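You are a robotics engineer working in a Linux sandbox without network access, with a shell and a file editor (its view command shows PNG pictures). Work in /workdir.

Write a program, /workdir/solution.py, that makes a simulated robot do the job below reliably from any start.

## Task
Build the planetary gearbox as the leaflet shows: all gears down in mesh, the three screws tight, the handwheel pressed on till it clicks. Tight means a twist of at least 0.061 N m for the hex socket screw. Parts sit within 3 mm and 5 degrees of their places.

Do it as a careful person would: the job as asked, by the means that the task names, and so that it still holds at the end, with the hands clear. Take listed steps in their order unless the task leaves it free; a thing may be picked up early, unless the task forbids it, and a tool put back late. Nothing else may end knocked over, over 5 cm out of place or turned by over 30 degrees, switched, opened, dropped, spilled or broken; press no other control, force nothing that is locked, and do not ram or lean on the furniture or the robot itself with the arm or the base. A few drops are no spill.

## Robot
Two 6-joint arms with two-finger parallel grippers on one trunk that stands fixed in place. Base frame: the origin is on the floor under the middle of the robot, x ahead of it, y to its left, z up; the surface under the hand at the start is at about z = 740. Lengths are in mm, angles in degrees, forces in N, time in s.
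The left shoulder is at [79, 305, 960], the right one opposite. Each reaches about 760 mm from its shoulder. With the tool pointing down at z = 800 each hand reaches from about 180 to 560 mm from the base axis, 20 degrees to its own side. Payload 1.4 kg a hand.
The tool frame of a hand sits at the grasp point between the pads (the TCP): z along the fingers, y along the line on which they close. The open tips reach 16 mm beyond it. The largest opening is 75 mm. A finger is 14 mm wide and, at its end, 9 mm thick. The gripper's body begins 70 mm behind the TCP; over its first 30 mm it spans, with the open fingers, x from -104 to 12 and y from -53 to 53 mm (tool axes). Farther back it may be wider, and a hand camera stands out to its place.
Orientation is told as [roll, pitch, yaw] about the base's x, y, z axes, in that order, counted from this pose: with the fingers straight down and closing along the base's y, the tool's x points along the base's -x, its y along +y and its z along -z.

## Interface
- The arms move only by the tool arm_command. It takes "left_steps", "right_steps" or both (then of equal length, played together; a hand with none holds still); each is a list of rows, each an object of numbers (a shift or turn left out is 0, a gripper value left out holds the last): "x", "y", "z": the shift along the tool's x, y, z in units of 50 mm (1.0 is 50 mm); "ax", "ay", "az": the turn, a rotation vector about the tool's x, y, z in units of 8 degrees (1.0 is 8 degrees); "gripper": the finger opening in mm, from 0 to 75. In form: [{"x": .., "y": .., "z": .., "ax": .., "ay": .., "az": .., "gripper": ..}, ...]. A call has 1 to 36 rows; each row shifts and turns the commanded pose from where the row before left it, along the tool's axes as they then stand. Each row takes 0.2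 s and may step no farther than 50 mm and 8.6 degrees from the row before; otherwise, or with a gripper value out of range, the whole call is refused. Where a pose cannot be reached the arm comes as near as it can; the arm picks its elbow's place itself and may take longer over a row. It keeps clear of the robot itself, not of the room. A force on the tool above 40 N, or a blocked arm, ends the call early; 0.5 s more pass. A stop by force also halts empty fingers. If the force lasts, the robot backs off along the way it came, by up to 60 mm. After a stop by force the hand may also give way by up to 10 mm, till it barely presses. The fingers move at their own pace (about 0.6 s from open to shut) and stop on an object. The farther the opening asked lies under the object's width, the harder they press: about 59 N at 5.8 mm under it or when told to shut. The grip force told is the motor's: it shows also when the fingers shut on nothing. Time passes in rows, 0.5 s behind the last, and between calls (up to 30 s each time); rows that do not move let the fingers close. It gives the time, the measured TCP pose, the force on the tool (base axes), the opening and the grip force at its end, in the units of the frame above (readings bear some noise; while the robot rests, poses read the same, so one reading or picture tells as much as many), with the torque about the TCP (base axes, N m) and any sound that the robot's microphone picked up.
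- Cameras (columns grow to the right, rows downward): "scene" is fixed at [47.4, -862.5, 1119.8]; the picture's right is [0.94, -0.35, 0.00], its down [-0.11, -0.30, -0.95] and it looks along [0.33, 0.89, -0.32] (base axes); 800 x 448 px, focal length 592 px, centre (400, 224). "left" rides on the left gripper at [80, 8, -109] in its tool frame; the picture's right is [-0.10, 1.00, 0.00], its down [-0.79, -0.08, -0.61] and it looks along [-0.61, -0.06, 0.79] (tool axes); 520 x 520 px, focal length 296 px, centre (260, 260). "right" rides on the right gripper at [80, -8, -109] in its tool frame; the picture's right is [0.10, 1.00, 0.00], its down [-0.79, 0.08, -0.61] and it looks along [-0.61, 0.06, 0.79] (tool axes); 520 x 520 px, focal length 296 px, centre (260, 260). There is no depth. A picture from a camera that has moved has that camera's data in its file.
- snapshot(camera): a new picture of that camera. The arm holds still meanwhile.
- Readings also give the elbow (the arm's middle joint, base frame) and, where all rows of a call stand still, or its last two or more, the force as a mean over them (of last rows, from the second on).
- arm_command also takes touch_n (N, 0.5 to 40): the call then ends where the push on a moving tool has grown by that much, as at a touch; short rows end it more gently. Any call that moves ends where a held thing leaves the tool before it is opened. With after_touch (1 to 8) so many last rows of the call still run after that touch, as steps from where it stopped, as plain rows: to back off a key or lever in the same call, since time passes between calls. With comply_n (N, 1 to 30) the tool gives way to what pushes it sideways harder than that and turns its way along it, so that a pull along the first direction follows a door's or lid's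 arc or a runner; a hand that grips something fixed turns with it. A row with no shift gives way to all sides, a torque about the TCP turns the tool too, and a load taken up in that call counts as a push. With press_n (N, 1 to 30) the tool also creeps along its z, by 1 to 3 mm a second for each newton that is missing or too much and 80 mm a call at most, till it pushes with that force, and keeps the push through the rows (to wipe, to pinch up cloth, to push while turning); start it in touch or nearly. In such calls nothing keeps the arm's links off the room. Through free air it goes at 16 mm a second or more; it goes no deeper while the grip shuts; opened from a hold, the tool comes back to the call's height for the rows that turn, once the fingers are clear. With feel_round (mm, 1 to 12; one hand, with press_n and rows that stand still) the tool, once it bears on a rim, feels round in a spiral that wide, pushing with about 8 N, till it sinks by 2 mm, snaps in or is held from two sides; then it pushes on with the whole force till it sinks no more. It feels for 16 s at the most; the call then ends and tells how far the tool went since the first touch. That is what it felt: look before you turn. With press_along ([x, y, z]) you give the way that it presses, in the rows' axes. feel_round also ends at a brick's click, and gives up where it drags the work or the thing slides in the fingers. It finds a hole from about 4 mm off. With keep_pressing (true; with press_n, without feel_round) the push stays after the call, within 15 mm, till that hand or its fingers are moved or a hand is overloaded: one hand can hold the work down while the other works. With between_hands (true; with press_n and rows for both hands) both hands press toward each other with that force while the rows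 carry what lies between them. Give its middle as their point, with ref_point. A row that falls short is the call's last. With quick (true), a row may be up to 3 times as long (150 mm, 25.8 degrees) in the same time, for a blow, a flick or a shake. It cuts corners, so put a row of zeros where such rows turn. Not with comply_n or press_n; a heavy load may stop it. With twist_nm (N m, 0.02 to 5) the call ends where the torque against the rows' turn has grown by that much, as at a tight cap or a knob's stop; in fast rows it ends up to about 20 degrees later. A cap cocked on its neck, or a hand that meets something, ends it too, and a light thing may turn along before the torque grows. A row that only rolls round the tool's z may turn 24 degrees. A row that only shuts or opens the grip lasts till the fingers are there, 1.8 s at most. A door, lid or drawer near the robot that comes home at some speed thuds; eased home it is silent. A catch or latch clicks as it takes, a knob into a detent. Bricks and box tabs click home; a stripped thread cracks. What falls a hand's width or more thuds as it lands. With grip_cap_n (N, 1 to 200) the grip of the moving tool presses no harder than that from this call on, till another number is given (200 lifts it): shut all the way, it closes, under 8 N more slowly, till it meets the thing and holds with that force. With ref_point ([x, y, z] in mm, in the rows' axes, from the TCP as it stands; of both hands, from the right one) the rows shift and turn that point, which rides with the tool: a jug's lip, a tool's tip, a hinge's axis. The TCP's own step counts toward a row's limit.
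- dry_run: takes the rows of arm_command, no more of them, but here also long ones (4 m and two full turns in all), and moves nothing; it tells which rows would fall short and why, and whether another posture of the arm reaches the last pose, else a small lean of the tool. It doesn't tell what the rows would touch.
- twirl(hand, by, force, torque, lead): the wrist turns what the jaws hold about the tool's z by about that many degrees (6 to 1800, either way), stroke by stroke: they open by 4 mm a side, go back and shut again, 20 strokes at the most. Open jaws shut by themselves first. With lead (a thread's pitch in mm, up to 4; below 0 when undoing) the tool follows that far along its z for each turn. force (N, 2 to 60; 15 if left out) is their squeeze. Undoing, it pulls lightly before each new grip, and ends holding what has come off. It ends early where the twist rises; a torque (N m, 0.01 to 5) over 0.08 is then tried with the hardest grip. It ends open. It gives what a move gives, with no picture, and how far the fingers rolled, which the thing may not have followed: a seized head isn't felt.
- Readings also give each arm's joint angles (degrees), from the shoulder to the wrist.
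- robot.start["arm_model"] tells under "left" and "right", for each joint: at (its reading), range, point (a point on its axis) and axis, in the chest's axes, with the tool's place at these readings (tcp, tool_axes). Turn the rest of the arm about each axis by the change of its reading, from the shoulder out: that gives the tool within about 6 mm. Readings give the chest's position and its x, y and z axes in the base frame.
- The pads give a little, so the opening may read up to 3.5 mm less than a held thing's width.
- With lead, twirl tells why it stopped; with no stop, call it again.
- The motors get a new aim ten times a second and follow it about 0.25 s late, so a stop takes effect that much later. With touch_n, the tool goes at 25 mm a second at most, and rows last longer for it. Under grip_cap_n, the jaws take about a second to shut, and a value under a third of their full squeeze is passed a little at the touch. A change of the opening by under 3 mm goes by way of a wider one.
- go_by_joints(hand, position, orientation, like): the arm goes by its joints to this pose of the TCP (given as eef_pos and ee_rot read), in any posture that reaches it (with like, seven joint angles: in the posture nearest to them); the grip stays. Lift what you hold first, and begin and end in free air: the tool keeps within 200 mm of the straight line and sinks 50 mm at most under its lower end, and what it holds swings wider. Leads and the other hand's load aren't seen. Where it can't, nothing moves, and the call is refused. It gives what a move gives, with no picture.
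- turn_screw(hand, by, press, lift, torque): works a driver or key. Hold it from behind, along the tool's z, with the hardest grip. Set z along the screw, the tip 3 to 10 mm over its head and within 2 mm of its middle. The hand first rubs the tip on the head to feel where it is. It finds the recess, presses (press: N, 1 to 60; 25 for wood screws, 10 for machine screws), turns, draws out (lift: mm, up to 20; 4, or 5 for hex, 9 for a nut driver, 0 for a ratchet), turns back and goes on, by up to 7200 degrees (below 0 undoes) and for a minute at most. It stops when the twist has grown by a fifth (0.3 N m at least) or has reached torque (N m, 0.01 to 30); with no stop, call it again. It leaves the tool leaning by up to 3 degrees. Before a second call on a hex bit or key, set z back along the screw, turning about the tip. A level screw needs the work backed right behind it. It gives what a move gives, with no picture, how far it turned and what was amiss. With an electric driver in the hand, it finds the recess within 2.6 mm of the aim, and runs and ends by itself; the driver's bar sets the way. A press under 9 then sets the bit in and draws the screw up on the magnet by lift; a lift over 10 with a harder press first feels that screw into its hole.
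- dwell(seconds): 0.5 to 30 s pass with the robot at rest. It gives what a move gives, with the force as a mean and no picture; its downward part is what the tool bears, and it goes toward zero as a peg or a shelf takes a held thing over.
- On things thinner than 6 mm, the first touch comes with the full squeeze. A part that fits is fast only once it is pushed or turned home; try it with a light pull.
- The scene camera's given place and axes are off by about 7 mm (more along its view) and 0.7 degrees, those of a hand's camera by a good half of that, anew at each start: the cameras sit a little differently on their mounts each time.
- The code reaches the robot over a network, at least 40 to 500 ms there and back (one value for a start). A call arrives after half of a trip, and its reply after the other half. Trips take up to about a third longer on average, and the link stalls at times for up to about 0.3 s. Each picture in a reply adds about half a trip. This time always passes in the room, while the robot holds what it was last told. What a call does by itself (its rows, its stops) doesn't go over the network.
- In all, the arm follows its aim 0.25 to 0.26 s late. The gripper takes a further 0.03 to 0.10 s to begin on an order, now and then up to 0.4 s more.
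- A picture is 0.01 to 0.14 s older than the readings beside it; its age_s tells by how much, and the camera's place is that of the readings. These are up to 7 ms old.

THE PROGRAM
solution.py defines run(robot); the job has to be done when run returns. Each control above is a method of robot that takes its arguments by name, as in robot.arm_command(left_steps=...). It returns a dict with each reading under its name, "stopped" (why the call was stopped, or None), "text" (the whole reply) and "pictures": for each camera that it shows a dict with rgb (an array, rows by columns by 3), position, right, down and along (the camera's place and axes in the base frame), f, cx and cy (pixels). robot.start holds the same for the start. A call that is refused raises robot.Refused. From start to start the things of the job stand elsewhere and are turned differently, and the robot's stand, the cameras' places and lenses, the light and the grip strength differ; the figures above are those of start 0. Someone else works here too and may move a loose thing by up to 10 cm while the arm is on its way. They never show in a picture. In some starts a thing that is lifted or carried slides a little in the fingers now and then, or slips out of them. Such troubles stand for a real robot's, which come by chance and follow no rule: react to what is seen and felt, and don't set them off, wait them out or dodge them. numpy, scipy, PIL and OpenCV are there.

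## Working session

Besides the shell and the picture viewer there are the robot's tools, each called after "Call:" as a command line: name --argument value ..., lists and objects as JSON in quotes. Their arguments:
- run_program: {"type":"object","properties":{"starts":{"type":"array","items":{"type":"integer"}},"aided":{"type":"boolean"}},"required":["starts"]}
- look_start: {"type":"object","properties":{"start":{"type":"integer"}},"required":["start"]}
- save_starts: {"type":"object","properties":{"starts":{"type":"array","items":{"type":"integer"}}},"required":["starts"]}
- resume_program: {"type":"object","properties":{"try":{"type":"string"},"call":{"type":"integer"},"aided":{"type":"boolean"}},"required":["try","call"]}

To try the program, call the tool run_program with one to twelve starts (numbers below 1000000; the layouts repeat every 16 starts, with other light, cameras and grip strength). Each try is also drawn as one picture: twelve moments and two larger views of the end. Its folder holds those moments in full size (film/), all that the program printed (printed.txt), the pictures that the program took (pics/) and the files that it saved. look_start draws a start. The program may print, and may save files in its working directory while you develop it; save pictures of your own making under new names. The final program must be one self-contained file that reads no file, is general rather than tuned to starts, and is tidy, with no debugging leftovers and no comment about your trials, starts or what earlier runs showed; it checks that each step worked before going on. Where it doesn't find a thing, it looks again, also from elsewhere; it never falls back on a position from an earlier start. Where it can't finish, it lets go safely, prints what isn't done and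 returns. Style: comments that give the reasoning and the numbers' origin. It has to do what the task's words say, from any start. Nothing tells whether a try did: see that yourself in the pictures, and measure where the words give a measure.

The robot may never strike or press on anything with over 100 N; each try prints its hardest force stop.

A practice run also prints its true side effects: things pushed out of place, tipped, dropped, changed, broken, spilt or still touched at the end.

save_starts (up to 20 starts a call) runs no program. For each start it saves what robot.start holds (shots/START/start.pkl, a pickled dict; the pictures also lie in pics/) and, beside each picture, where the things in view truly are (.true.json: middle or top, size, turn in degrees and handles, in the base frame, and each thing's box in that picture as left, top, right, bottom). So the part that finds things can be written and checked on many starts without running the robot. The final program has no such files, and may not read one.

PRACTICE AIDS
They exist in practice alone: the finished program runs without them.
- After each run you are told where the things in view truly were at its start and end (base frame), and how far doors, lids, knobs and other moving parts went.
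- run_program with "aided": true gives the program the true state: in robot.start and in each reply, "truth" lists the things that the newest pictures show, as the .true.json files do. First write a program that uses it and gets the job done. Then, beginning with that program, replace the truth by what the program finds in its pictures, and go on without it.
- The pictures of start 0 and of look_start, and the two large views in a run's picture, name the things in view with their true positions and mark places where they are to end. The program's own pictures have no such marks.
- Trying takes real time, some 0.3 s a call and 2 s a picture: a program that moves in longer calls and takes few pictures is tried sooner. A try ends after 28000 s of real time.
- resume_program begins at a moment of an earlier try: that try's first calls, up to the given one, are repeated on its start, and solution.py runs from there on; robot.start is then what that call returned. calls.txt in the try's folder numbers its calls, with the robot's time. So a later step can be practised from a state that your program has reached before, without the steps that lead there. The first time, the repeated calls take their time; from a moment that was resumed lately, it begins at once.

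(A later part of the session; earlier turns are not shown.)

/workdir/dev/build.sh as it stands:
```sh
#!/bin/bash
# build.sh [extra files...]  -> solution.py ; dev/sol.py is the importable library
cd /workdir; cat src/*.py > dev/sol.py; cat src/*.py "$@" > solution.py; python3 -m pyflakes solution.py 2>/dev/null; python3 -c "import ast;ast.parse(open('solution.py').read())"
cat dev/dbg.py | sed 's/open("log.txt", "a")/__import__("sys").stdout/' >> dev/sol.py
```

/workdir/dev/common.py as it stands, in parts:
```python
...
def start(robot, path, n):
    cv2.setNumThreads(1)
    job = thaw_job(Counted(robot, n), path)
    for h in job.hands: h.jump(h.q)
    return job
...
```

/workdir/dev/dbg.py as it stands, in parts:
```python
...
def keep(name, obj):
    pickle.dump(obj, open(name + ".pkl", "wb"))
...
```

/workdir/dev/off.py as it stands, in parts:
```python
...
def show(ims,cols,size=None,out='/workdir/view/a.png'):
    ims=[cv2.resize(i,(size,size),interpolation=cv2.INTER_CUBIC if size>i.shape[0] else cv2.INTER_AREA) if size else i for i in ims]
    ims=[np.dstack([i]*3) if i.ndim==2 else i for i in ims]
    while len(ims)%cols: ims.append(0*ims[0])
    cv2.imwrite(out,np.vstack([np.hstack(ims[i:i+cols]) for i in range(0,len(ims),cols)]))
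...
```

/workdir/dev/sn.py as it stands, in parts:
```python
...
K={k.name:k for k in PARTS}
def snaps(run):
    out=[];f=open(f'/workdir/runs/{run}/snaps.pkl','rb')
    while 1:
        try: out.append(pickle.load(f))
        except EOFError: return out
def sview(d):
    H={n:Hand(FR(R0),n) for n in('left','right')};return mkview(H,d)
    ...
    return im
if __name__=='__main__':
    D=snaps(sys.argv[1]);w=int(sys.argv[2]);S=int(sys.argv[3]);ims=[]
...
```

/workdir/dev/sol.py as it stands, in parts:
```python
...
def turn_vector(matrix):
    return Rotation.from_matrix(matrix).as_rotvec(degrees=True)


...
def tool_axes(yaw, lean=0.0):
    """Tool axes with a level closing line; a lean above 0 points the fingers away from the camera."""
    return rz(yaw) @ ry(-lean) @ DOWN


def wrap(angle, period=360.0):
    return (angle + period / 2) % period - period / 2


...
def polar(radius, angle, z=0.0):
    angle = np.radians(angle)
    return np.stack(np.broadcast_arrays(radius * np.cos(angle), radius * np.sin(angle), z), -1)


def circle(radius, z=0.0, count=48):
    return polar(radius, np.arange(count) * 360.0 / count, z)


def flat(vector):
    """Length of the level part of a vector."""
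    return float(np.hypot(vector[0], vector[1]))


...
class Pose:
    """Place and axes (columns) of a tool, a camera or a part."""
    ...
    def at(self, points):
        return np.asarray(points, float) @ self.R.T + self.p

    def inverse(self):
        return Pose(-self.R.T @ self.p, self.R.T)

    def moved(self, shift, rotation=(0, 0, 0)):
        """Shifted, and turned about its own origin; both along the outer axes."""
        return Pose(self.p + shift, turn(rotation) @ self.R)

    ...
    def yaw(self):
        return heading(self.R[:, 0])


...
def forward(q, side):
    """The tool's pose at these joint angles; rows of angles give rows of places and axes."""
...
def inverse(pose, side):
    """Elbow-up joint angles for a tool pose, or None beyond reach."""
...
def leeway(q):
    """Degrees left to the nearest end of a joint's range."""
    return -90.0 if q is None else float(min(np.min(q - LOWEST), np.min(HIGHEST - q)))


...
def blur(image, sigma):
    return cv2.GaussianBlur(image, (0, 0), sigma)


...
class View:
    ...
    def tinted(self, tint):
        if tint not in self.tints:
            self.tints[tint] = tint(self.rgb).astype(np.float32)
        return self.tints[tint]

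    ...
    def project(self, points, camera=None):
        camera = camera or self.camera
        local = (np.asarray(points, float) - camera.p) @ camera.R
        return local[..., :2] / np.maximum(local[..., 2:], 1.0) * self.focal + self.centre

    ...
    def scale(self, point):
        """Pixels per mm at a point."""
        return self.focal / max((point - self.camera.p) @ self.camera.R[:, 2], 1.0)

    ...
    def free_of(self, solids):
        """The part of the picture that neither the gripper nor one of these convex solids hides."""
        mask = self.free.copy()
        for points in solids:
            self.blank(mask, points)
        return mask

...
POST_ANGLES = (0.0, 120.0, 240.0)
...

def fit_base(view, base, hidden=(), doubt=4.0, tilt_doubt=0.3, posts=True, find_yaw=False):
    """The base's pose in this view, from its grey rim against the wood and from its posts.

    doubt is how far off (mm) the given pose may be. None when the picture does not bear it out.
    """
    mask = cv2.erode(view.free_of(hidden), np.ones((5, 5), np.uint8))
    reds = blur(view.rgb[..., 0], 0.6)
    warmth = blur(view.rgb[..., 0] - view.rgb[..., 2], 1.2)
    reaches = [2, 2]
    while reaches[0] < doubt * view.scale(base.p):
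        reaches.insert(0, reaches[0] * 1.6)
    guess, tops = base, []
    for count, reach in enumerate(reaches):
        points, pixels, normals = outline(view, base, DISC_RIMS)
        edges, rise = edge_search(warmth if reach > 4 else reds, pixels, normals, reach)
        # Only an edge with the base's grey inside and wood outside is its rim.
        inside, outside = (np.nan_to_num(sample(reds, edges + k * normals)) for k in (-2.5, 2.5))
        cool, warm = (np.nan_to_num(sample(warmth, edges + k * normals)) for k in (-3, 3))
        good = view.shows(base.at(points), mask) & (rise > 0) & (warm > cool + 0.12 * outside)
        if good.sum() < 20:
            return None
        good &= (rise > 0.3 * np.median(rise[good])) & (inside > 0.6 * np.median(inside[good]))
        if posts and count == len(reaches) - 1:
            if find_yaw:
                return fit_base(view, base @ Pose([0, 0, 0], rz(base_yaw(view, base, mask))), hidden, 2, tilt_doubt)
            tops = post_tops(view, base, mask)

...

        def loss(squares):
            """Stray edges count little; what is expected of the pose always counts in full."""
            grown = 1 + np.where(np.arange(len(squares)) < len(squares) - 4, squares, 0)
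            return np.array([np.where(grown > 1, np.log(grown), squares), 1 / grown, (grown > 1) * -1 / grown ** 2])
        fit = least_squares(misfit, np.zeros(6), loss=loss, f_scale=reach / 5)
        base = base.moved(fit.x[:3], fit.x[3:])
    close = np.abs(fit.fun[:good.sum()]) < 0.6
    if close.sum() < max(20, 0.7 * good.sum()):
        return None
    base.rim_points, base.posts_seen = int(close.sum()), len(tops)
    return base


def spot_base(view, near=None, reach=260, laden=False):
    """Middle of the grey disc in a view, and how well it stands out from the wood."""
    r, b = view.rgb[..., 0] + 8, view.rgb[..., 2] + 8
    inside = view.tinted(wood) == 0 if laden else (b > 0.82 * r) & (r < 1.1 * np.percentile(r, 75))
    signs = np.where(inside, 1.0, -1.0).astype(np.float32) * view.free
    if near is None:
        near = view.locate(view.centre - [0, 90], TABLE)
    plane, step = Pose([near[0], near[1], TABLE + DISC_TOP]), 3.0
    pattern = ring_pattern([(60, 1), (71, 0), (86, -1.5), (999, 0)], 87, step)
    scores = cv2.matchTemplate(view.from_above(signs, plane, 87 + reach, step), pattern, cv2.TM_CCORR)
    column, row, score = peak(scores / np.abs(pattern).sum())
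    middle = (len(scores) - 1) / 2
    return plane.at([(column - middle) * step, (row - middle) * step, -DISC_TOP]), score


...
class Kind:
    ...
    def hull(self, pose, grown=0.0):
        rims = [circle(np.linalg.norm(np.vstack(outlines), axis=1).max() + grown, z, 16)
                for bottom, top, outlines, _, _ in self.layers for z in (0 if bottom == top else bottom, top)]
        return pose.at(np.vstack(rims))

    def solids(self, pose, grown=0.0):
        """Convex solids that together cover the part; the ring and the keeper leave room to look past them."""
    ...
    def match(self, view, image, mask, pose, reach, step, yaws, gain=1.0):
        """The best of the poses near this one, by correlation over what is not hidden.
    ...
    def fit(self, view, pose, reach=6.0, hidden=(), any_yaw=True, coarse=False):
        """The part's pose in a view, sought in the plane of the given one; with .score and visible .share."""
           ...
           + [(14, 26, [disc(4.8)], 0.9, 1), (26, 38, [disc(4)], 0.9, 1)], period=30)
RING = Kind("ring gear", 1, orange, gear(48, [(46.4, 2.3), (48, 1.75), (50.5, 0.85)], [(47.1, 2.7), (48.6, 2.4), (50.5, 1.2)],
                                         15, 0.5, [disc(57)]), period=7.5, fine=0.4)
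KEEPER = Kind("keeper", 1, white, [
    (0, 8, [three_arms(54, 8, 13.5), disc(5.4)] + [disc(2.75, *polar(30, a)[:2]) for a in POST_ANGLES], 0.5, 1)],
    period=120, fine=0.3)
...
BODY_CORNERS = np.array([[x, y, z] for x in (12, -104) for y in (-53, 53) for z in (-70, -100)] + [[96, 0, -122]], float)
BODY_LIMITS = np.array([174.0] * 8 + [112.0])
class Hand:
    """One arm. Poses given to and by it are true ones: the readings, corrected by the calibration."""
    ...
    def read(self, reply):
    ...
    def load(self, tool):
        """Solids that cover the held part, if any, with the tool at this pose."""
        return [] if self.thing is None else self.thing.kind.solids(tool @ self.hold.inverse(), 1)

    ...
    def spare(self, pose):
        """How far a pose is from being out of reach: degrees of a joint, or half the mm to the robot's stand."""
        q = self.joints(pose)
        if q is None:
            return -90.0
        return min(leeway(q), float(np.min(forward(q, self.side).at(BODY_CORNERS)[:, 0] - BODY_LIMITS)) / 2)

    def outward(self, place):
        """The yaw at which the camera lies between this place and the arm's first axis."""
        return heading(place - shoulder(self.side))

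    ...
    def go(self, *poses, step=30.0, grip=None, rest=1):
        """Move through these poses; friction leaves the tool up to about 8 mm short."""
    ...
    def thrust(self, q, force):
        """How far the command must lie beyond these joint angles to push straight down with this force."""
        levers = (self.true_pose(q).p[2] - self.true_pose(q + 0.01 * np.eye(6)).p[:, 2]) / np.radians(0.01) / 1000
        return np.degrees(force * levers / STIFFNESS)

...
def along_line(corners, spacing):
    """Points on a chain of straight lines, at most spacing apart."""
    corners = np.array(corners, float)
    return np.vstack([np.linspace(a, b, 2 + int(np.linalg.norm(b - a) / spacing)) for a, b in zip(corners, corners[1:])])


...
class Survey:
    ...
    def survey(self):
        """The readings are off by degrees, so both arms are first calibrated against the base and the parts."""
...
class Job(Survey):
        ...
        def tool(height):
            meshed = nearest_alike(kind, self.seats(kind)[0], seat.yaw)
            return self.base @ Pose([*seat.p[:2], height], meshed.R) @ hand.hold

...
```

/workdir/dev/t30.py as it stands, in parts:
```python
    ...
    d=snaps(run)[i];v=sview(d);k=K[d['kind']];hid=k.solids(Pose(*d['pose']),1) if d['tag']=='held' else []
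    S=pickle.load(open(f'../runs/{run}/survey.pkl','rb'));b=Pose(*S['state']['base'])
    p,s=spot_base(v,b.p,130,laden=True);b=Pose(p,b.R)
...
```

View /workdir/view/a.png

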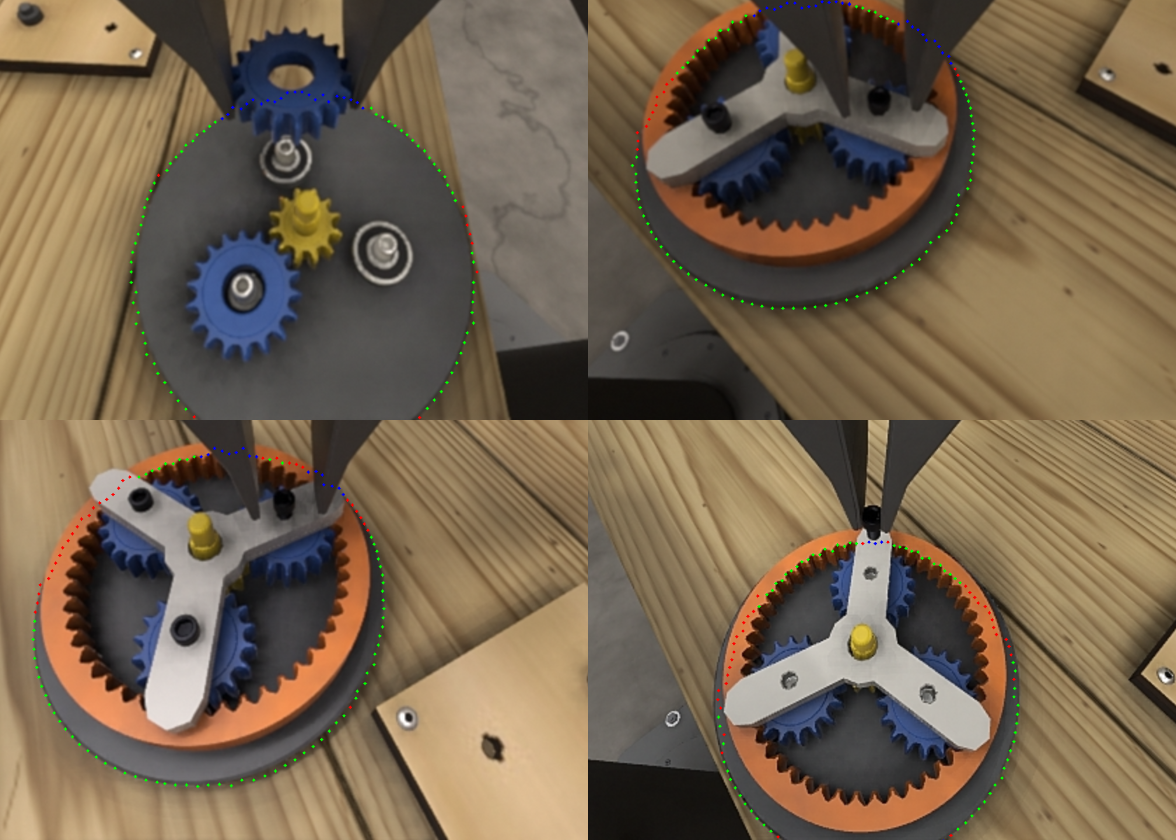

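```bash
cd /workdir/dev; cat > t31.py <<'E'
from sn import *
import sol,time
src=open('sol.py').read();F=src[src.index('def fit_base'):src.index('def spot_base')]
def variant(k):
    ns=dict(vars(sol));exec(F.replace('blur(view.rgb[..., 0], 0.6)',f'blur(view.rgb[..., 0]-{k}*view.rgb[..., 2], 0.6)').replace('warm > cool + 0.12 * outside',f'warm > cool + {0.12/(1-.6*k)} * outside').replace('if close.sum() < max','base.frac=close.sum()/good.sum();base.rms=np.sqrt(np.mean(fit.fun[:good.sum()][close]**2))\n    if 0 and close.sum() < max'),ns);return ns['fit_base']
V={k:variant(k) for k in (0,.5,.8)}
def views(run):
    S=pickle.load(open(f'../runs/{run}/survey.pkl','rb'));b=Pose(*S['state']['base']);built=[]
    for i,d in enumerate(snaps(run)):
        if d['tag']=='after': built.append(d['kind'])
        if d['tag'] in('find',) : continue
        v=sview(d)
        if flat(v.tool.p-b.p)>75: continue
        k=K[d['kind']];hid=k.solids(Pose(*d['pose']),1) if d['tag'] in('held','tried') else []
        yield i,d,v,b,hid,built
if __name__=='__main__':
  for run in sys.argv[1:]:
    last=None;R={k:[] for k in V}
    for i,d,v,b,hid,built in views(run):
        if i%2: continue
        g=last or b
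        if last is None: g=Pose(spot_base(v,b.p,130,laden=True)[0],b.R)
        def hide(g): return hid+([RING.hull(g@Pose([0,0,10]),1.5)] if 'ring gear' in built else [])+([np.vstack([g.at(circle(54,34.5)),g.at(circle(54,26.5))])] if 'keeper' in built else [])
        r=V[.5](v,g,hide(g),10,posts=False)
        if r is None: print(i,'none');continue
        last=Pose([*r.p[:2],740],b.R)
        for k in V:
            q=V[k](v,r.moved([1,1,0]),hide(r),4,posts=False)
            R[k].append([len(built),q.frac,q.rms,q.rim_points,*(q.p-r.p),q.p[2]] if q else [len(built)]+[np.nan]*7)
    for k in V:
        A=np.array(R[k])
        for nm,m in(('bare',A[:,0]<8),('ring',A[:,0]>=8)):
            if m.any(): B=A[m];print(run,k,nm,m.sum(),'nan',np.isnan(B[:,1]).sum(),'frac',np.nanpercentile(B[:,1],[0,10,50]),'rms',np.nanmean(B[:,2]).round(2),'n',np.nanpercentile(B[:,3],[0,50]),'d',np.nanmean(B[:,4:7],0),np.nanstd(B[:,4:7],0),'z',np.nanmean(B[:,7]).round(1),np.nanstd(B[:,7]).round(2))
E
python3 t31.py 023_start80 023_start83 023_start87 022_start59 022_start65
```

```text
023_start80 0 bare 23 nan 0 frac [0.71 0.77 0.91] rms 0.25 n [41. 64.] d [-0.06  0.03  0.04] [0.09 0.04 0.07] z 739.4 1.08
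023_start80 0 ring 34 nan 0 frac [0.78 0.8  0.85] rms 0.24 n [27. 50.] d [-0.02  0.01 -0.04] [0.03 0.03 0.14] z 739.9 0.66
023_start80 0.5 bare 23 nan 0 frac [0.82 0.83 0.92] rms 0.24 n [47. 70.] d [ 0. -0. -0.] [0. 0. 0.] z 739.3 1.05
023_start80 0.5 ring 34 nan 0 frac [0.82 0.86 0.92] rms 0.23 n [29. 55.] d [-0.    0.01 -0.04] [0.02 0.03 0.11] z 739.9 0.64
023_start80 0.8 bare 23 nan 0 frac [0.85 0.9  0.95] rms 0.22 n [47. 78.] d [ 0.05 -0.01 -0.06] [0.07 0.04 0.09] z 739.3 0.98
023_start80 0.8 ring 34 nan 0 frac [0.88 0.89 0.95] rms 0.23 n [29. 57.] d [ 0.03  0.03 -0.03] [0.03 0.04 0.12] z 739.9 0.64
023_start83 0 bare 17 nan 0 frac [0.95 0.95 0.98] rms 0.2 n [44. 83.] d [-0.01  0.01  0.07] [0.01 0.02 0.04] z 739.5 1.15
023_start83 0 ring 62 nan 0 frac [0.76 0.9  0.97] rms 0.22 n [33.  59.5] d [-0.03  0.01 -0.02] [0.01 0.02 0.09] z 739.3 0.78
023_start83 0.5 bare 17 nan 0 frac [0.91 0.97 0.99] rms 0.19 n [46. 88.] d [-0.  0. -0.] [0. 0. 0.] z 739.4 1.12
023_start83 0.5 ring 62 nan 0 frac [0.83 0.89 0.97] rms 0.22 n [38. 59.] d [-0.   -0.   -0.01] [0.01 0.   0.06] z 739.3 0.76
023_start83 0.8 bare 17 nan 0 frac [0.94 0.98 1.  ] rms 0.17 n [47. 90.] d [ 0.01 -0.01 -0.1 ] [0.02 0.03 0.05] z 739.3 1.09
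023_start83 0.8 ring 62 nan 0 frac [0.86 0.91 0.97] rms 0.23 n [45. 59.] d [ 0.03 -0.   -0.03] [0.02 0.03 0.08] z 739.3 0.76
023_start87 0 bare 11 nan 0 frac [0.85 0.87 0.9 ] rms 0.22 n [81. 87.] d [-0.01 -0.03  0.09] [0.01 0.03 0.07] z 739.6 1.02
023_start87 0.5 bare 11 nan 0 frac [0.9  0.91 0.95] rms 0.21 n [82. 91.] d [-0.  0. -0.] [0. 0. 0.] z 739.5 0.97
023_start87 0.8 bare 11 nan 0 frac [0.93 0.94 0.96] rms 0.21 n [83. 94.] d [ 0.03  0.07 -0.11] [0.02 0.05 0.05] z 739.4 0.93
022_start59 0 bare 14 nan 0 frac [0.88 0.89 0.94] rms 0.22 n [38.  52.5] d [0.01 0.01 0.12] [0.08 0.03 0.23] z 739.8 0.79
022_start59 0.5 bare 14 nan 0 frac [0.87 0.87 0.92] rms 0.21 n [39.  56.5] d [-0.    0.   -0.03] [0.01 0.   0.06] z 739.7 0.69
022_start59 0.8 bare 14 nan 0 frac [0.84 0.87 0.92] rms 0.2 n [39.  58.5] d [-0.02 -0.02 -0.15] [0.06 0.05 0.08] z 739.5 0.66
022_start65 0 bare 14 nan 0 frac [0.87 0.89 0.96] rms 0.2 n [53. 59.] d [0.   0.01 0.05] [0.01 0.02 0.05] z 739.8 0.65
022_start65 0.5 bare 14 nan 0 frac [0.92 0.94 0.97] rms 0.2 n [57.  61.5] d [ 0.  0. -0.] [0.   0.   0.02] z 739.8 0.62
022_start65 0.8 bare 14 nan 0 frac [0.97 0.97 0.99] rms 0.19 n [58.  63.5] d [-0.   -0.01 -0.08] [0.03 0.04 0.06] z 739.7 0.59
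```

```bash
cd /workdir/dev; cat > t32.py <<'E'
from t31 import *
for run in sys.argv[1:]:
    last=None;n=0
    for i,d,v,b,hid,built in views(run):
        if 'keeper' not in built: continue
        n+=1
        if n%5: continue
        g=last or Pose(spot_base(v,b.p,130,laden=True)[0],b.R)
        def hide(g): return hid+[RING.hull(g@Pose([0,0,10]),1.5),np.vstack([g.at(circle(54,34.5)),g.at(circle(54,26.5))])]
        r=V[.8](v,g,hide(g),10,posts=False);r=V[.8](v,r,hide(r),3,posts=False);last=Pose([*r.p[:2],740],b.R)
        t=time.time();kp=KEEPER.fit(v,r@Pose([0,0,26.5]),2,hid);t=time.time()-t
        im,mask=v.tinted(white),v.free_of(hid).astype(np.float32);ray=(kp.at([0,0,8])-v.camera.p);ray/=ray[2]
        zs=np.arange(-3,3.1,1.5);sc=[KEEPER.match(v,im,mask,kp.moved(ray*z),1,.3,[0.],kp.gain).score for z in zs];c=np.polyfit(zs,sc,2)
        print(run,i,d['tag'],v.hand.name,'yaw %.0f h %.0f'%(wrap(v.tool.yaw+180),v.tool.p[2]),'z %.1f'%r.p[2],'tilt',r.R[:2,2]*57.3,'kp',(r.inverse()@kp).p[:2],'dz %.1f'%(-c[1]/2/c[0]),'sc %.2f t %.1f'%(kp.score,t))
E
python3 t32.py 023_start80 023_start83
```

```text
023_start80 106 tried right yaw 43 h 794 z 739.6 tilt [0.07 0.05] kp [-0.94 -0.17] dz 1.5 sc 0.80 t 0.9
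023_start80 114 tried left yaw -56 h 794 z 738.5 tilt [-0.02 -0.05] kp [0.2  0.81] dz 1.9 sc 0.67 t 1.1
023_start80 122 tried right yaw 23 h 793 z 739.4 tilt [ 0.22 -0.09] kp [-0.7  -0.61] dz 0.9 sc 0.82 t 1.1
023_start80 127 head left yaw 42 h 796 z 739.5 tilt [0.12 0.05] kp [-0.82 -0.03] dz 1.5 sc 0.66 t 1.2
023_start80 132 head left yaw 42 h 795 z 739.5 tilt [0.11 0.06] kp [-0.66  0.36] dz 1.7 sc 0.67 t 1.1
023_start80 137 head left yaw 42 h 792 z 739.8 tilt [0.09 0.11] kp [-1.35  0.38] dz 1.4 sc 0.67 t 1.1
023_start80 142 head right yaw 104 h 795 z 740.3 tilt [0.08 0.12] kp [-0.27 -1.91] dz 4.4 sc 0.63 t 1.1
023_start80 147 head right yaw 54 h 793 z 740.4 tilt [0.21 0.12] kp [-0.33 -0.63] dz 2.4 sc 0.77 t 1.0
023_start80 152 head right yaw 103 h 794 z 740.6 tilt [0.17 0.17] kp [-0.67 -1.21] dz 2.8 sc 0.71 t 1.1
023_start80 157 head right yaw 55 h 793 z 740.2 tilt [0.18 0.08] kp [-0.36 -0.55] dz 2.6 sc 0.71 t 1.1
023_start80 162 head right yaw 55 h 794 z 740.5 tilt [0.26 0.07] kp [-0.49 -0.78] dz 2.7 sc 0.71 t 1.2
023_start80 167 head right yaw 55 h 793 z 740.0 tilt [0.14 0.08] kp [-0.48 -0.84] dz 2.8 sc 0.70 t 1.1
023_start83 80 tried left yaw -38 h 794 z 739.4 tilt [ 0.24 -0.07] kp [-0.32  0.25] dz 1.2 sc 0.89 t 1.2
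023_start83 88 after left yaw -48 h 845 z 740.7 tilt [0.13 0.2 ] kp [ 0.71 -0.05] dz 2.6 sc 0.82 t 1.1
023_start83 100 head left yaw 69 h 799 z 739.0 tilt [ 0.07 -0.01] kp [-0.38 -1.18] dz 2.2 sc 0.67 t 1.1
023_start83 105 head left yaw 69 h 793 z 738.6 tilt [0.06 0.01] kp [-0.57 -1.22] dz 2.7 sc 0.64 t 1.1
023_start83 110 head left yaw 69 h 792 z 738.8 tilt [0.01 0.04] kp [-0.6  -1.41] dz 2.3 sc 0.64 t 1.2
023_start83 115 head left yaw 69 h 791 z 738.0 tilt [ 0.08 -0.22] kp [-0.35 -0.92] dz 2.6 sc 0.66 t 1.1
023_start83 120 head left yaw 69 h 793 z 738.2 tilt [ 0.08 -0.21] kp [-0.41 -0.89] dz 2.7 sc 0.66 t 1.2
023_start83 125 head left yaw 69 h 791 z 738.2 tilt [ 0.09 -0.21] kp [-0.44 -0.92] dz 2.8 sc 0.66 t 1.1
023_start83 130 head left yaw 69 h 792 z 738.2 tilt [ 0.09 -0.23] kp [-0.46 -0.89] dz 3.0 sc 0.66 t 1.1
023_start83 135 head left yaw 63 h 797 z 740.1 tilt [0.19 0.23] kp [-1.45 -1.92] dz 4.2 sc 0.65 t 1.2
023_start83 140 head left yaw 64 h 794 z 740.0 tilt [0.26 0.18] kp [-1.39 -2.04] dz 4.3 sc 0.66 t 1.2
023_start83 145 head left yaw -35 h 793 z 739.8 tilt [0.11 0.26] kp [-0.27 -0.07] dz 2.3 sc 0.68 t 1.1
023_start83 150 head left yaw -35 h 793 z 739.8 tilt [0.16 0.24] kp [-0.31 -0.05] dz 2.5 sc 0.67 t 1.2
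023_start83 155 head left yaw -35 h 795 z 740.0 tilt [0.16 0.25] kp [-0.33 -0.09] dz 2.4 sc 0.68 t 0.9
023_start83 160 head left yaw -35 h 793 z 739.9 tilt [0.15 0.26] kp [-0.29 -0.05] dz 2.4 sc 0.67 t 1.2
023_start83 165 head left yaw -35 h 795 z 739.8 tilt [0.18 0.3 ] kp [-0.28 -0.12] dz 2.4 sc 0.68 t 1.1
023_start83 170 head left yaw -35 h 795 z 739.8 tilt [0.16 0.29] kp [-0.2  -0.11] dz 2.6 sc 0.68 t 1.1
023_start83 175 head left yaw -35 h 794 z 740.0 tilt [0.13 0.19] kp [-0.26 -0.1 ] dz 2.5 sc 0.68 t 1.0
023_start83 180 head left yaw -35 h 794 z 739.8 tilt [0.2  0.29] kp [-0.32 -0.1 ] dz 2.8 sc 0.67 t 1.1
023_start83 185 head left yaw -35 h 794 z 740.0 tilt [0.18 0.27] kp [-0.32 -0.09] dz 2.6 sc 0.67 t 0.9
023_start83 190 head left yaw -34 h 794 z 739.9 tilt [0.16 0.27] kp [-0.3 -0.1] dz 2.5 sc 0.67 t 1.1
023_start83 195 head left yaw -35 h 794 z 740.0 tilt [0.15 0.28] kp [-0.26 -0.08] dz 2.5 sc 0.67 t 1.1
023_start83 200 head left yaw 70 h 796 z 738.6 tilt [ 0.12 -0.04] kp [-0.39 -0.75] dz 3.0 sc 0.68 t 1.0
023_start83 205 head left yaw 69 h 795 z 738.8 tilt [ 0.06 -0.11] kp [-0.36 -0.67] dz 2.9 sc 0.68 t 1.0
```

```bash
cd /workdir/dev; cat > t33.py <<'E'
from t31 import *
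ims=[]
for run,idx in (('023_start83',(88,135)),('023_start80',(122,142))):
    for i,d,v,b,hid,built in views(run):
        if i not in idx: continue
        g=Pose(spot_base(v,b.p,130,laden=True)[0],b.R)
        def hide(g): return hid+[RING.hull(g@Pose([0,0,10]),1.5),np.vstack([g.at(circle(54,34.5)),g.at(circle(54,26.5))])]
        r=V[.8](v,g,hide(g),10,posts=False);r=V[.8](v,r,hide(r),3,posts=False)
        kp=KEEPER.fit(v,r@Pose([0,0,26.5]),2,hid);kp=Pose(r.at([0,0,26.5]),kp.R)
        c=v.project(r.at([0,0,28]));w=125*v.scale(r.at([0,0,28]));S=600
        M=np.array([[-S/w,0,S/2+c[0]*S/w],[0,-S/w,S/2+c[1]*S/w]]);im=cv2.warpAffine(u8(v.rgb*1.25),M,(S,S),flags=cv2.INTER_CUBIC)
        def dots(P,col):
            for x,y in v.project(P)@M[:,:2].T+M[:,2]: cv2.circle(im,(int(round(x)),int(round(y))),1,col,-1)
        o=along_line(np.vstack([KEEPER.layers[0][2][0],KEEPER.layers[0][2][0][:1]]),4)
        dots(kp.at(np.column_stack([o,0*o[:,0]+8])),(0,255,0));dots(kp.at(np.column_stack([o,0*o[:,0]])),(0,0,255));dots(r.at(circle(57,25,90)),(255,255,0));dots(r.at(circle(57,10,90)),(255,0,0))
        for a in POST_ANGLES: dots(kp.at(polar(30,a,8)+circle(4.5,0,12)),(0,255,255))
        ims.append(im)
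show(ims,2)
E
python3 t33.py
```

```text
(no output)
```

View /workdir/view/a.png

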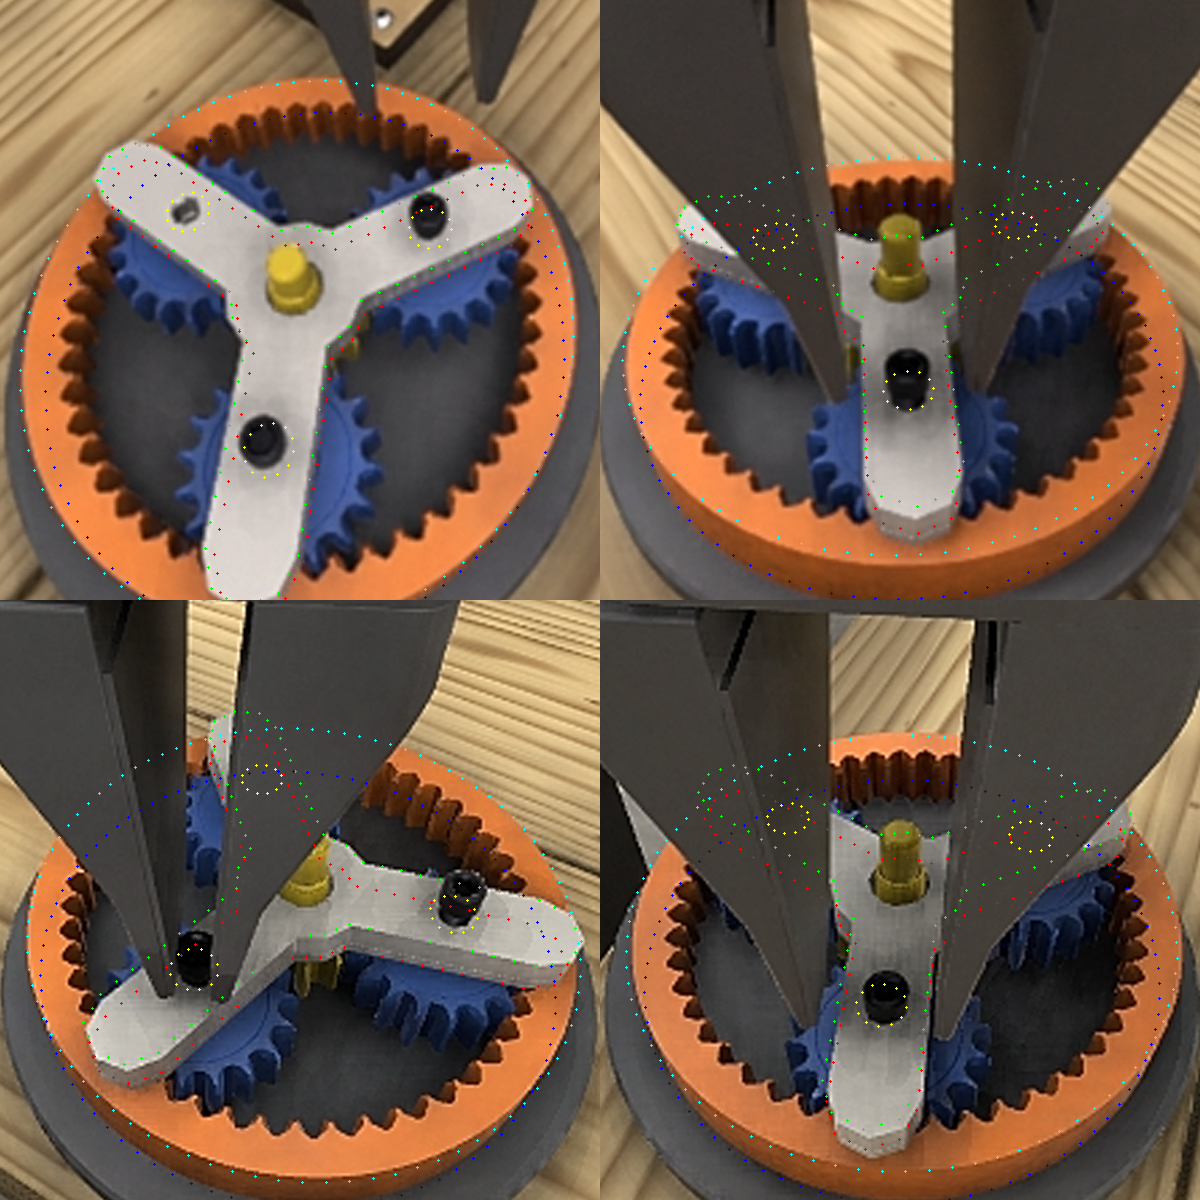

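```bash
cd /workdir/dev
cat > t34.py <<'E'
from sn import *
D=snaps('023_start80')
for i in range(58,84):
    d=D[i];v=sview(d);h=v.hand;P=forward(v.q,h.side)
    if d['tag']=='find' or v.tool.p[2]>790: continue
    Q=forward(v.q+h.trail+h.thrust(v.q,4),h.side)
    print(i,d['kind'],h.name,P.p,'yaw %.0f'%wrap(P.yaw+180),v.q,'spare %.1f'%h.spare(v.tool),(P.at(BODY_CORNERS)[:,0]).round(),'|',Q.at(BODY_CORNERS)[:8,0].min().round(1))
E
python3 t34.py; ls; grep -l dry_run *.py
```

```text
59 planet left [245.99 -77.56 784.01] yaw -25 [61.   46.14 84.89 43.95 91.93 36.13] spare 15.8 [208. 206. 252. 250. 313. 311. 357. 355. 150.] | 198.4
60 planet left [245.3  -74.79 783.79] yaw -23 [60.87 45.69 85.77 43.76 92.09 37.3 ] spare 16.0 [208. 206. 250. 248. 314. 312. 356. 354. 149.] | 198.7
61 planet left [244.51 -73.74 783.36] yaw -22 [60.78 45.75 85.82 44.11 92.1  38.68] spare 16.3 [209. 207. 249. 246. 316. 314. 356. 354. 147.] | 199.5
62 planet left [246.4  -73.74 783.58] yaw -25 [60.6  45.64 85.96 43.39 91.46 35.04] spare 16.1 [208. 206. 254. 252. 313. 311. 358. 356. 152.] | 199.0
63 planet left [243.74 -73.95 783.11] yaw -25 [60.97 45.82 85.75 43.89 91.75 36.  ] spare 15.0 [206. 204. 251. 249. 311. 309. 356. 354. 149.] | 196.9
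64 planet left [243.31 -75.22 783.38] yaw -23 [60.93 45.91 85.54 44.17 91.76 38.09] spare 15.7 [207. 205. 248. 246. 314. 312. 355. 353. 147.] | 198.2
65 planet left [244.35 -74.01 783.38] yaw -21 [60.7  45.54 86.19 43.74 91.94 39.25] spare 16.5 [209. 207. 248. 246. 317. 315. 356. 353. 147.] | 199.8
66 planet left [245.81 -75.06 783.55] yaw -21 [60.64 45.99 85.33 44.32 92.04 39.25] spare 17.3 [211. 209. 249. 247. 318. 316. 357. 355. 148.] | 201.3
67 planet left [323.53  45.24 778.17] yaw -37 [ 43.21  38.7  100.1   36.81  89.88   6.39] spare 51.2 [278. 277. 342. 340. 371. 369. 435. 433. 240.] | 268.2
72 planet left [243.99 -75.75 790.58] yaw -1 [60.07 43.91 87.33 45.58 93.27 58.48] spare 13.5 [225. 223. 228. 226. 341. 339. 344. 341. 139.] | 215.6
73 planet left [244.   -75.49 781.71] yaw -1 [59.99 44.81 88.   44.15 93.23 59.34] spare 13.5 [226. 224. 227. 225. 342. 340. 343. 341. 139.] | 216.3
74 planet left [241.87 -75.62 769.16] yaw -2 [60.21 46.27 88.59 42.17 93.   58.34] spare 12.7 [223. 221. 227. 224. 339. 337. 342. 340. 137.] | 213.3
80 ring gear left [257.07 -33.65 786.79] yaw 14 [52.39 41.47 94.15 46.04 87.53 66.2 ] spare 29.1 [262. 263. 236. 238. 374. 376. 349. 350. 170.] | 229.3
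81 ring gear left [254.34 -33.98 767.15] yaw 14 [52.85 43.17 96.24 41.78 87.85 67.  ] spare 27.3 [259. 260. 233. 234. 371. 372. 345. 346. 167.] | 225.0
D.pkl
D2.pkl
arm1.py
build.sh
common.py
dbg.py
fing.py
fr.py
full.py
geo1.py
geo2.py
geo3.py
kin.py
lib0.py
mont.py
off.py
r1.py
r2.py
r3.py
r4.py
r5.py
r6.py
r7.py
sheet.py
sn.py
sol.py
t1.py
t10.py
t11.py
t12.py
t13.py
t14.py
t15.py
t16.py
t17.py
t18.py
t19.py
t2.py
t20.py
t21.py
t22.py
t23.py
t3.py
t30.py
t31.py
t32.py
t33.py
t34.py
t4.py
t5.py
t6.py
t7.py
t8.py
t9.py
vis0.py
zoom.py
r3.py
```

```bash
cd /workdir/dev; cat r3.py; ls ../runs | head -40 | tr '\n' ' '
```

```text
def run(robot):
    h, l = Hand(robot, "right"), Hand(robot, "left")
    l.go(Pose([270, 380, 950], tool_axes(0))); h.go(Pose([300, -250, 900], tool_axes(0)))
    A = forward(h.aim, 1); out = []
    for y in (-100, -330):
      for z in (755, 800):
        for yaw in (0, 45, 90, 135, -60, -100):
            def row(a, b):
                return dict(zip(("x", "y", "z", "ax", "ay", "az"), map(float, [*a.R.T @ (b.p - a.p) / 50, *turn_vector(a.R.T @ b.R) / 8])))
            P = [A] + [Pose([x, y, z], tool_axes(yaw)) for x in range(330, 130, -10)]
            r = robot.dry_run(right_steps=[row(a, b) for a, b in zip(P, P[1:])])
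            out.append((y, z, yaw, r["text"]))
    keep("dry", out); print(out[3][3][:900])
002_start1 003_start1 004_start1 005_start10 005_start5 005_start7 006_start16 006_start17 006_start18 006_start19 006_start20 006_start21 006_start22 006_start23 006_start24 006_start25 006_start27 006_start28 007_start17 007_start20 008_start0 008_start12 008_start25 008_start8 009_start32 009_start33 009_start37 009_start44 010_start32 011_start32 012_start32 013_start32 014_start32 015_start32 016_start32 016_start48 017_start32 018_start32 019_start38 019_start40 
```

```bash
cd /workdir/dev; f=$(ls ../runs/*/dry.pkl | tail -1); python3 -c "
import pickle;D=pickle.load(open('$f','rb'));print(D[2][3][:700]);print(D[0][3][:700])"
cat > r8.py <<'E'
def run(robot):
    h, l = Hand(robot, "right"), Hand(robot, "left")
    l.go(Pose([270, 380, 950], tool_axes(0))); h.go(Pose([270, -380, 950], tool_axes(0)))
    rng = np.random.default_rng(int(abs(robot.start["right_eef_pos"][0] * 1000) % 99991)); out = []
    def row(a, b):
        return dict(zip(("x", "y", "z", "ax", "ay", "az"), map(float, [*a.R.T @ (b.p - a.p) / 50, *turn_vector(a.R.T @ b.R) / 8])))
    while len(out) < 130:
        hand = (h, l)[len(out) % 2]; s = hand.side
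        y, z, lean = rng.uniform(-330, 200) * s, rng.choice([750, 770, 790, 830, 880, 940]), rng.choice([0, 0, 0, 7, -14, 14, 28])
        yaw = hand.outward(np.array([270, y, 0])) + rng.uniform(-110, 110)
        P = [Pose([x, y, z], tool_axes(yaw, lean)) for x in range(345, 170, -5)]
        P = [p for p in P if leeway(inverse(p, s)) > 3]
        if len(P) < 15: continue
        Q = [forward(hand.aim, s)] + P
        try: r = robot.dry_run(**{hand.name + "_steps": [row(a, b) for a, b in zip(Q, Q[1:])]})
        except robot.Refused as e: continue
        out.append((s, [(p.p, p.R) for p in P], r["text"]))
    keep("dry", out)
E
./build.sh dev/dbg.py dev/r8.py
```

```text
right hand would fall short: row 12, 13, 14, 15, 16, 17, 18, 19, 20 (row 12: the arm would meet the robot's body; short by 7.0 mm and 0.0 degrees; no clear posture reaches the last pose from here)
right hand would fall short: row 17, 18, 19, 20 (row 17: the arm would meet the robot's body; short by 6.0 mm and 0.0 degrees; no clear posture reaches the last pose from here)
```

Call:
run_program --starts '[80,81]'

```text
start 80: the program ran to its end; ended at 41 s after 132 calls; force stops 0; side effects: none; picture: runs/024_start80/film.png
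truly, at the start (base frame, mm): gearbox base middle [278.0, -87.0, 754.0], turned -42.0 degrees; ball bearing middle [435.0, -194.0, 761.0], turned -90.0 degrees; planet gear middle [556.0, 236.0, 747.0], turned 148.0 degrees; ball bearing middle [412.0, -238.0, 755.0], turned -125.0 degrees; planet gear middle [356.0, 292.0, 747.0], turned -169.0 degrees; ball bearing middle [411.0, -290.0, 755.0], turned -114.0 degrees; planet gear middle [423.0, -78.0, 747.0], turned 123.0 degrees; sun gear middle [510.0, -401.0, 759.0], turned 83.0 degrees; ring gear middle [318.0, 171.0, 747.0], turned -108.0 degrees; three-armed keeper middle [482.0, 54.0, 744.0], turned -51.0 degrees; hex socket screw middle [454.0, -136.0, 747.0], turned 66.0 degrees; hex socket screw middle [467.0, 129.0, 747.0], turned -154.0 degrees; hex socket screw middle [326.0, -407.0, 747.0], turned 27.0 degrees; handwheel middle [310.0, -266.0, 748.0], turned 153.0 degrees; tee handle hex key middle [420.0, -341.0, 813.0], turned 0.0 degrees; planetary gearbox leaflet middle [667.0, -130.0, 873.0], turned -88.0 degrees
truly, at the end (base frame, mm): gearbox base middle [278.0, -87.0, 754.0], turned -42.0 degrees; ball bearing middle [435.0, -194.0, 761.0], turned -90.0 degrees; planet gear middle [556.0, 236.0, 747.0], turned 148.0 degrees; ball bearing middle [412.0, -238.0, 755.0], turned -125.0 degrees; planet gear middle [356.0, 292.0, 747.0], turned -169.0 degrees; ball bearing middle [411.0, -290.0, 755.0], turned -114.0 degrees; planet gear middle [423.0, -78.0, 747.0], turned 123.0 degrees; sun gear middle [510.0, -401.0, 759.0], turned 83.0 degrees; ring gear middle [318.0, 171.0, 747.0], turned -108.0 degrees; three-armed keeper middle [482.0, 54.0, 744.0], turned -51.0 degrees; hex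 socket screw middle [454.0, -136.0, 747.0], turned 66.0 degrees; hex socket screw middle [467.0, 129.0, 747.0], turned -154.0 degrees; hex socket screw middle [326.0, -407.0, 747.0], turned 27.0 degrees; handwheel middle [310.0, -266.0, 748.0], turned 153.0 degrees; tee handle hex key middle [420.0, -341.0, 813.0], turned 0.0 degrees; model plinth middle [371.0, 462.0, 749.0], turned -90.0 degrees

start 81: the program ran to its end; ended at 36 s after 132 calls; force stops 0; side effects: none; picture: runs/024_start81/film.png
truly, at the start (base frame, mm): gearbox base middle [408.0, -127.0, 754.0], turned -94.0 degrees; ball bearing middle [485.0, -244.0, 761.0], turned -90.0 degrees; planet gear middle [379.0, 258.0, 747.0], turned -116.0 degrees; ball bearing middle [457.0, -285.0, 755.0], turned -86.0 degrees; planet gear middle [575.0, 200.0, 747.0], turned -175.0 degrees; ball bearing middle [470.0, -350.0, 755.0], turned -88.0 degrees; planet gear middle [534.0, 137.0, 747.0], turned 127.0 degrees; sun gear middle [543.0, -255.0, 759.0], turned -139.0 degrees; ring gear middle [350.0, 53.0, 747.0], turned 61.0 degrees; three-armed keeper middle [502.0, 5.0, 744.0], turned -180.0 degrees; hex socket screw middle [530.0, -140.0, 747.0], turned -85.0 degrees; hex socket screw middle [461.0, -450.0, 747.0], turned -52.0 degrees; hex socket screw middle [379.0, -247.0, 747.0], turned -123.0 degrees; handwheel middle [327.0, -299.0, 748.0], turned 128.0 degrees; tee handle hex key middle [470.0, -391.0, 813.0], turned 0.0 degrees; planetary gearbox leaflet middle [711.0, -130.0, 873.0], turned -92.0 degrees
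truly, at the end (base frame, mm): gearbox base middle [408.0, -127.0, 754.0], turned -94.0 degrees; ball bearing middle [485.0, -244.0, 761.0], turned -90.0 degrees; planet gear middle [379.0, 258.0, 747.0], turned -116.0 degrees; ball bearing middle [457.0, -285.0, 755.0], turned -86.0 degrees; ball bearing middle [470.0, -350.0, 755.0], turned -88.0 degrees; planet gear middle [534.0, 137.0, 747.0], turned 127.0 degrees; sun gear middle [543.0, -255.0, 759.0], turned -139.0 degrees; ring gear middle [350.0, 53.0, 747.0], turned 61.0 degrees; three-armed keeper middle [502.0, 5.0, 744.0], turned -180.0 degrees; hex socket screw middle [530.0, -140.0, 747.0], turned -85.0 degrees; hex socket screw middle [461.0, -450.0, 747.0], turned -52.0 degrees; hex socket screw middle [379.0, -247.0, 747.0], turned -123.0 degrees; handwheel middle [327.0, -299.0, 748.0], turned 128.0 degrees; tee handle hex key middle [470.0, -391.0, 813.0], turned 0.0 degrees; model plinth middle [421.0, 412.0, 749.0], turned -90.0 degrees; shoulder rib middle [337.0, 659.0, 776.0], turned -90.0 degrees
```

```bash
cd /workdir/dev; cat > t35.py <<'E'
from off import *
import re
B=[];OK=[]
for s in (80,81):
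  for side,P,t in pickle.load(open(f'../runs/024_start{s}/dry.pkl','rb')):
    m=re.search(r"\(row (\d+): (.*?); short by ([\d.]+) mm and ([\d.]+)",t)
    if not m: OK.append((side,Pose(*P[-1])));continue
    if 'body' not in m[2]: continue
    k=int(m[1])-1
    B.append((side,Pose(*P[k]),float(m[3]),k))
print(len(B),len(OK))
pickle.dump(([(s,p.p,p.R,a,k) for s,p,a,k in B],[(s,p.p,p.R) for s,p in OK]),open('body.pkl','wb'))
rows=[]
for side,p,a,k in B:
    c=p.at(BODY_CORNERS);m=c[:,0]-BODY_LIMITS;j=np.argmin(m)
    rows.append([side,p.p[0],p.p[1]*side,p.p[2],wrap(p.yaw+180)*side,np.degrees(np.arcsin(p.R[2,0])),a,k,m[:8].min(),m[8]])
A=np.array(rows);A=A[np.argsort(-A[:,8:].min(1))]
np.set_printoptions(precision=0);print(A[:22]);print(np.percentile(A[:,8:].min(1),[0,10,25,50,75,90,100]))
E
python3 t35.py
```

```text
184 76
[[   1.  305.   84.  790.  -18.  -28.    4.    8.   60.   58.]
 [  -1.  285.   21.  750.  -15.  -14.    6.   12.   63.   54.]
 [   1.  300. -114.  750.   19.  -28.    4.    9.   54.   54.]
 [  -1.  305.  -84.  790.   -9.  -28.    7.    8.   66.   53.]
 [  -1.  300.   -3.  770.   18.  -28.    5.    9.   55.   53.]
 [   1.  305. -109.  770.    8.  -28.    7.    8.   67.   52.]
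 [  -1.  280. -104.  750.  -24.  -14.    8.   13.   52.   56.]
 [  -1.  305. -204.  790.    6.  -28.    6.    8.   68.   52.]
 [   1.  270. -176.  750.   -9.   -7.    8.   15.   64.   49.]
 [   1.  280.  -98.  770.    7.  -14.    4.   13.   64.   46.]
 [  -1.  295.   90.  770.  -29.  -28.    8.   10.   45.   58.]
 [  -1.  295.  -16.  750.  -30.  -28.    5.   10.   45.   60.]
 [  -1.  250.   25.  750.    3.    0.    4.   19.   62.   42.]
 [   1.  245. -181.  750.  -16.    0.    7.   20.   45.   41.]
 [   1.  270. -205.  770.  -26.  -14.    7.   15.   41.   48.]
 [  -1.  245. -260.  750.  -12.    0.    7.   20.   48.   39.]
 [  -1.  245. -233.  750.  -12.    0.    7.   20.   48.   39.]
 [   1.  245. -311.  750.  -11.    0.    7.   20.   49.   39.]
 [  -1.  245.   82.  750.   -9.    0.    8.   20.   51.   38.]
 [  -1.  245. -219.  750.  -29.    0.    3.   20.   35.   49.]
 [   1.  265.  -78.  770.   28.  -14.    5.   16.   34.   45.]
 [  -1.  265.  -30.  750.   36.  -14.    3.   16.   31.   54.]]
[-68. -32. -18. -10.  -5.  37.  58.]
```

```bash
cd /workdir/dev; cat > t36.py <<'E'
from off import *
B,OK=pickle.load(open('body.pkl','rb'))
B=[(s,Pose(p+[a-2.5,0,0]*np.array([1,0,0])*0,R),a,k) for s,p,R,a,k in B if k>0];OK=[Pose(p,R) for s,p,R in OK]
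Pb=np.array([p.p for s,p,a,k in B]);Rb=np.array([p.R for s,p,a,k in B])
Po=np.array([p.p for p in OK]);Ro=np.array([p.R for p in OK])
def margin(x,P,R):
    X1,Z1,X2,cx,cz,cr,bx,by,bz0,bz1,wr,wz,br=x
    C=np.array([[a,b,c] for a in (12,bx) for b in (-by,by) for c in (bz0,bz1)]+[[cx,0,cz],[-44,0,wz]]);rad=np.array([br]*8+[cr,wr])
    W=P[:,None]+np.einsum('nij,kj->nki',R,C)
    u,v=W[...,0]-X1,W[...,2]-Z1
    d1=np.hypot(np.maximum(u,0),np.maximum(v,0))+np.minimum(np.maximum(u,v),0)
    return (np.minimum(d1,W[...,0]-X2)-rad)
def res(x):
    return np.concatenate([margin(x,Pb,Rb).min(1)+2.5,np.minimum(margin(x,Po,Ro).min(1),0),(x-x0)/30])
best=None
for Z in (820,840,860,880):
  x0=np.array([150,Z,90,80,-115,20,-104,53,-70,-100,60,-150,20.])
  f=least_squares(res,x0,loss='soft_l1',f_scale=2)
  if best is None or f.cost<best.cost: best=f
print(best.cost,best.x.round(1));m=margin(best.x,Pb,Rb);r=m.min(1)+2.5;print(np.percentile(r,[0,5,25,50,75,95,100]),np.bincount(m.argmin(1)))
for i in np.argsort(-r)[:6]: print(B[i][0],Pb[i],wrap(B[i][1].yaw+180),np.degrees(np.arcsin(Rb[i][2,0])),r[i])
E
python3 t36.py
```

```text
1321.0651554403041 [ 153.6  878.9   22.2   67.2 -144.1   32.9  -99.4   66.   -24.9  -90.2   60.  -150.     1.5]
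[-22.98  -6.45  -2.59   0.11   2.72  17.29  70.19] [45  7 36  8 21  2 18  4 43]
1 [ 185.   -310.57  940.  ] -110.64763397940663 -14.0 70.18844174708485
-1 [230.   307.35 880.  ] 11.766073743066954 -7.0 55.14569088567313
1 [ 180.   -313.88  880.  ] -20.0250810881613 14.0 29.18479226774246
1 [ 190.   -305.17  880.  ] -35.27280681947059 -7.0 25.374332288076452
-1 [195.   255.96 790.  ] -2.7838429973687653 0.0 24.819600494165996
1 [ 185.   -256.94  880.  ] -82.56090259634306 -14.0 23.378666773350396
```

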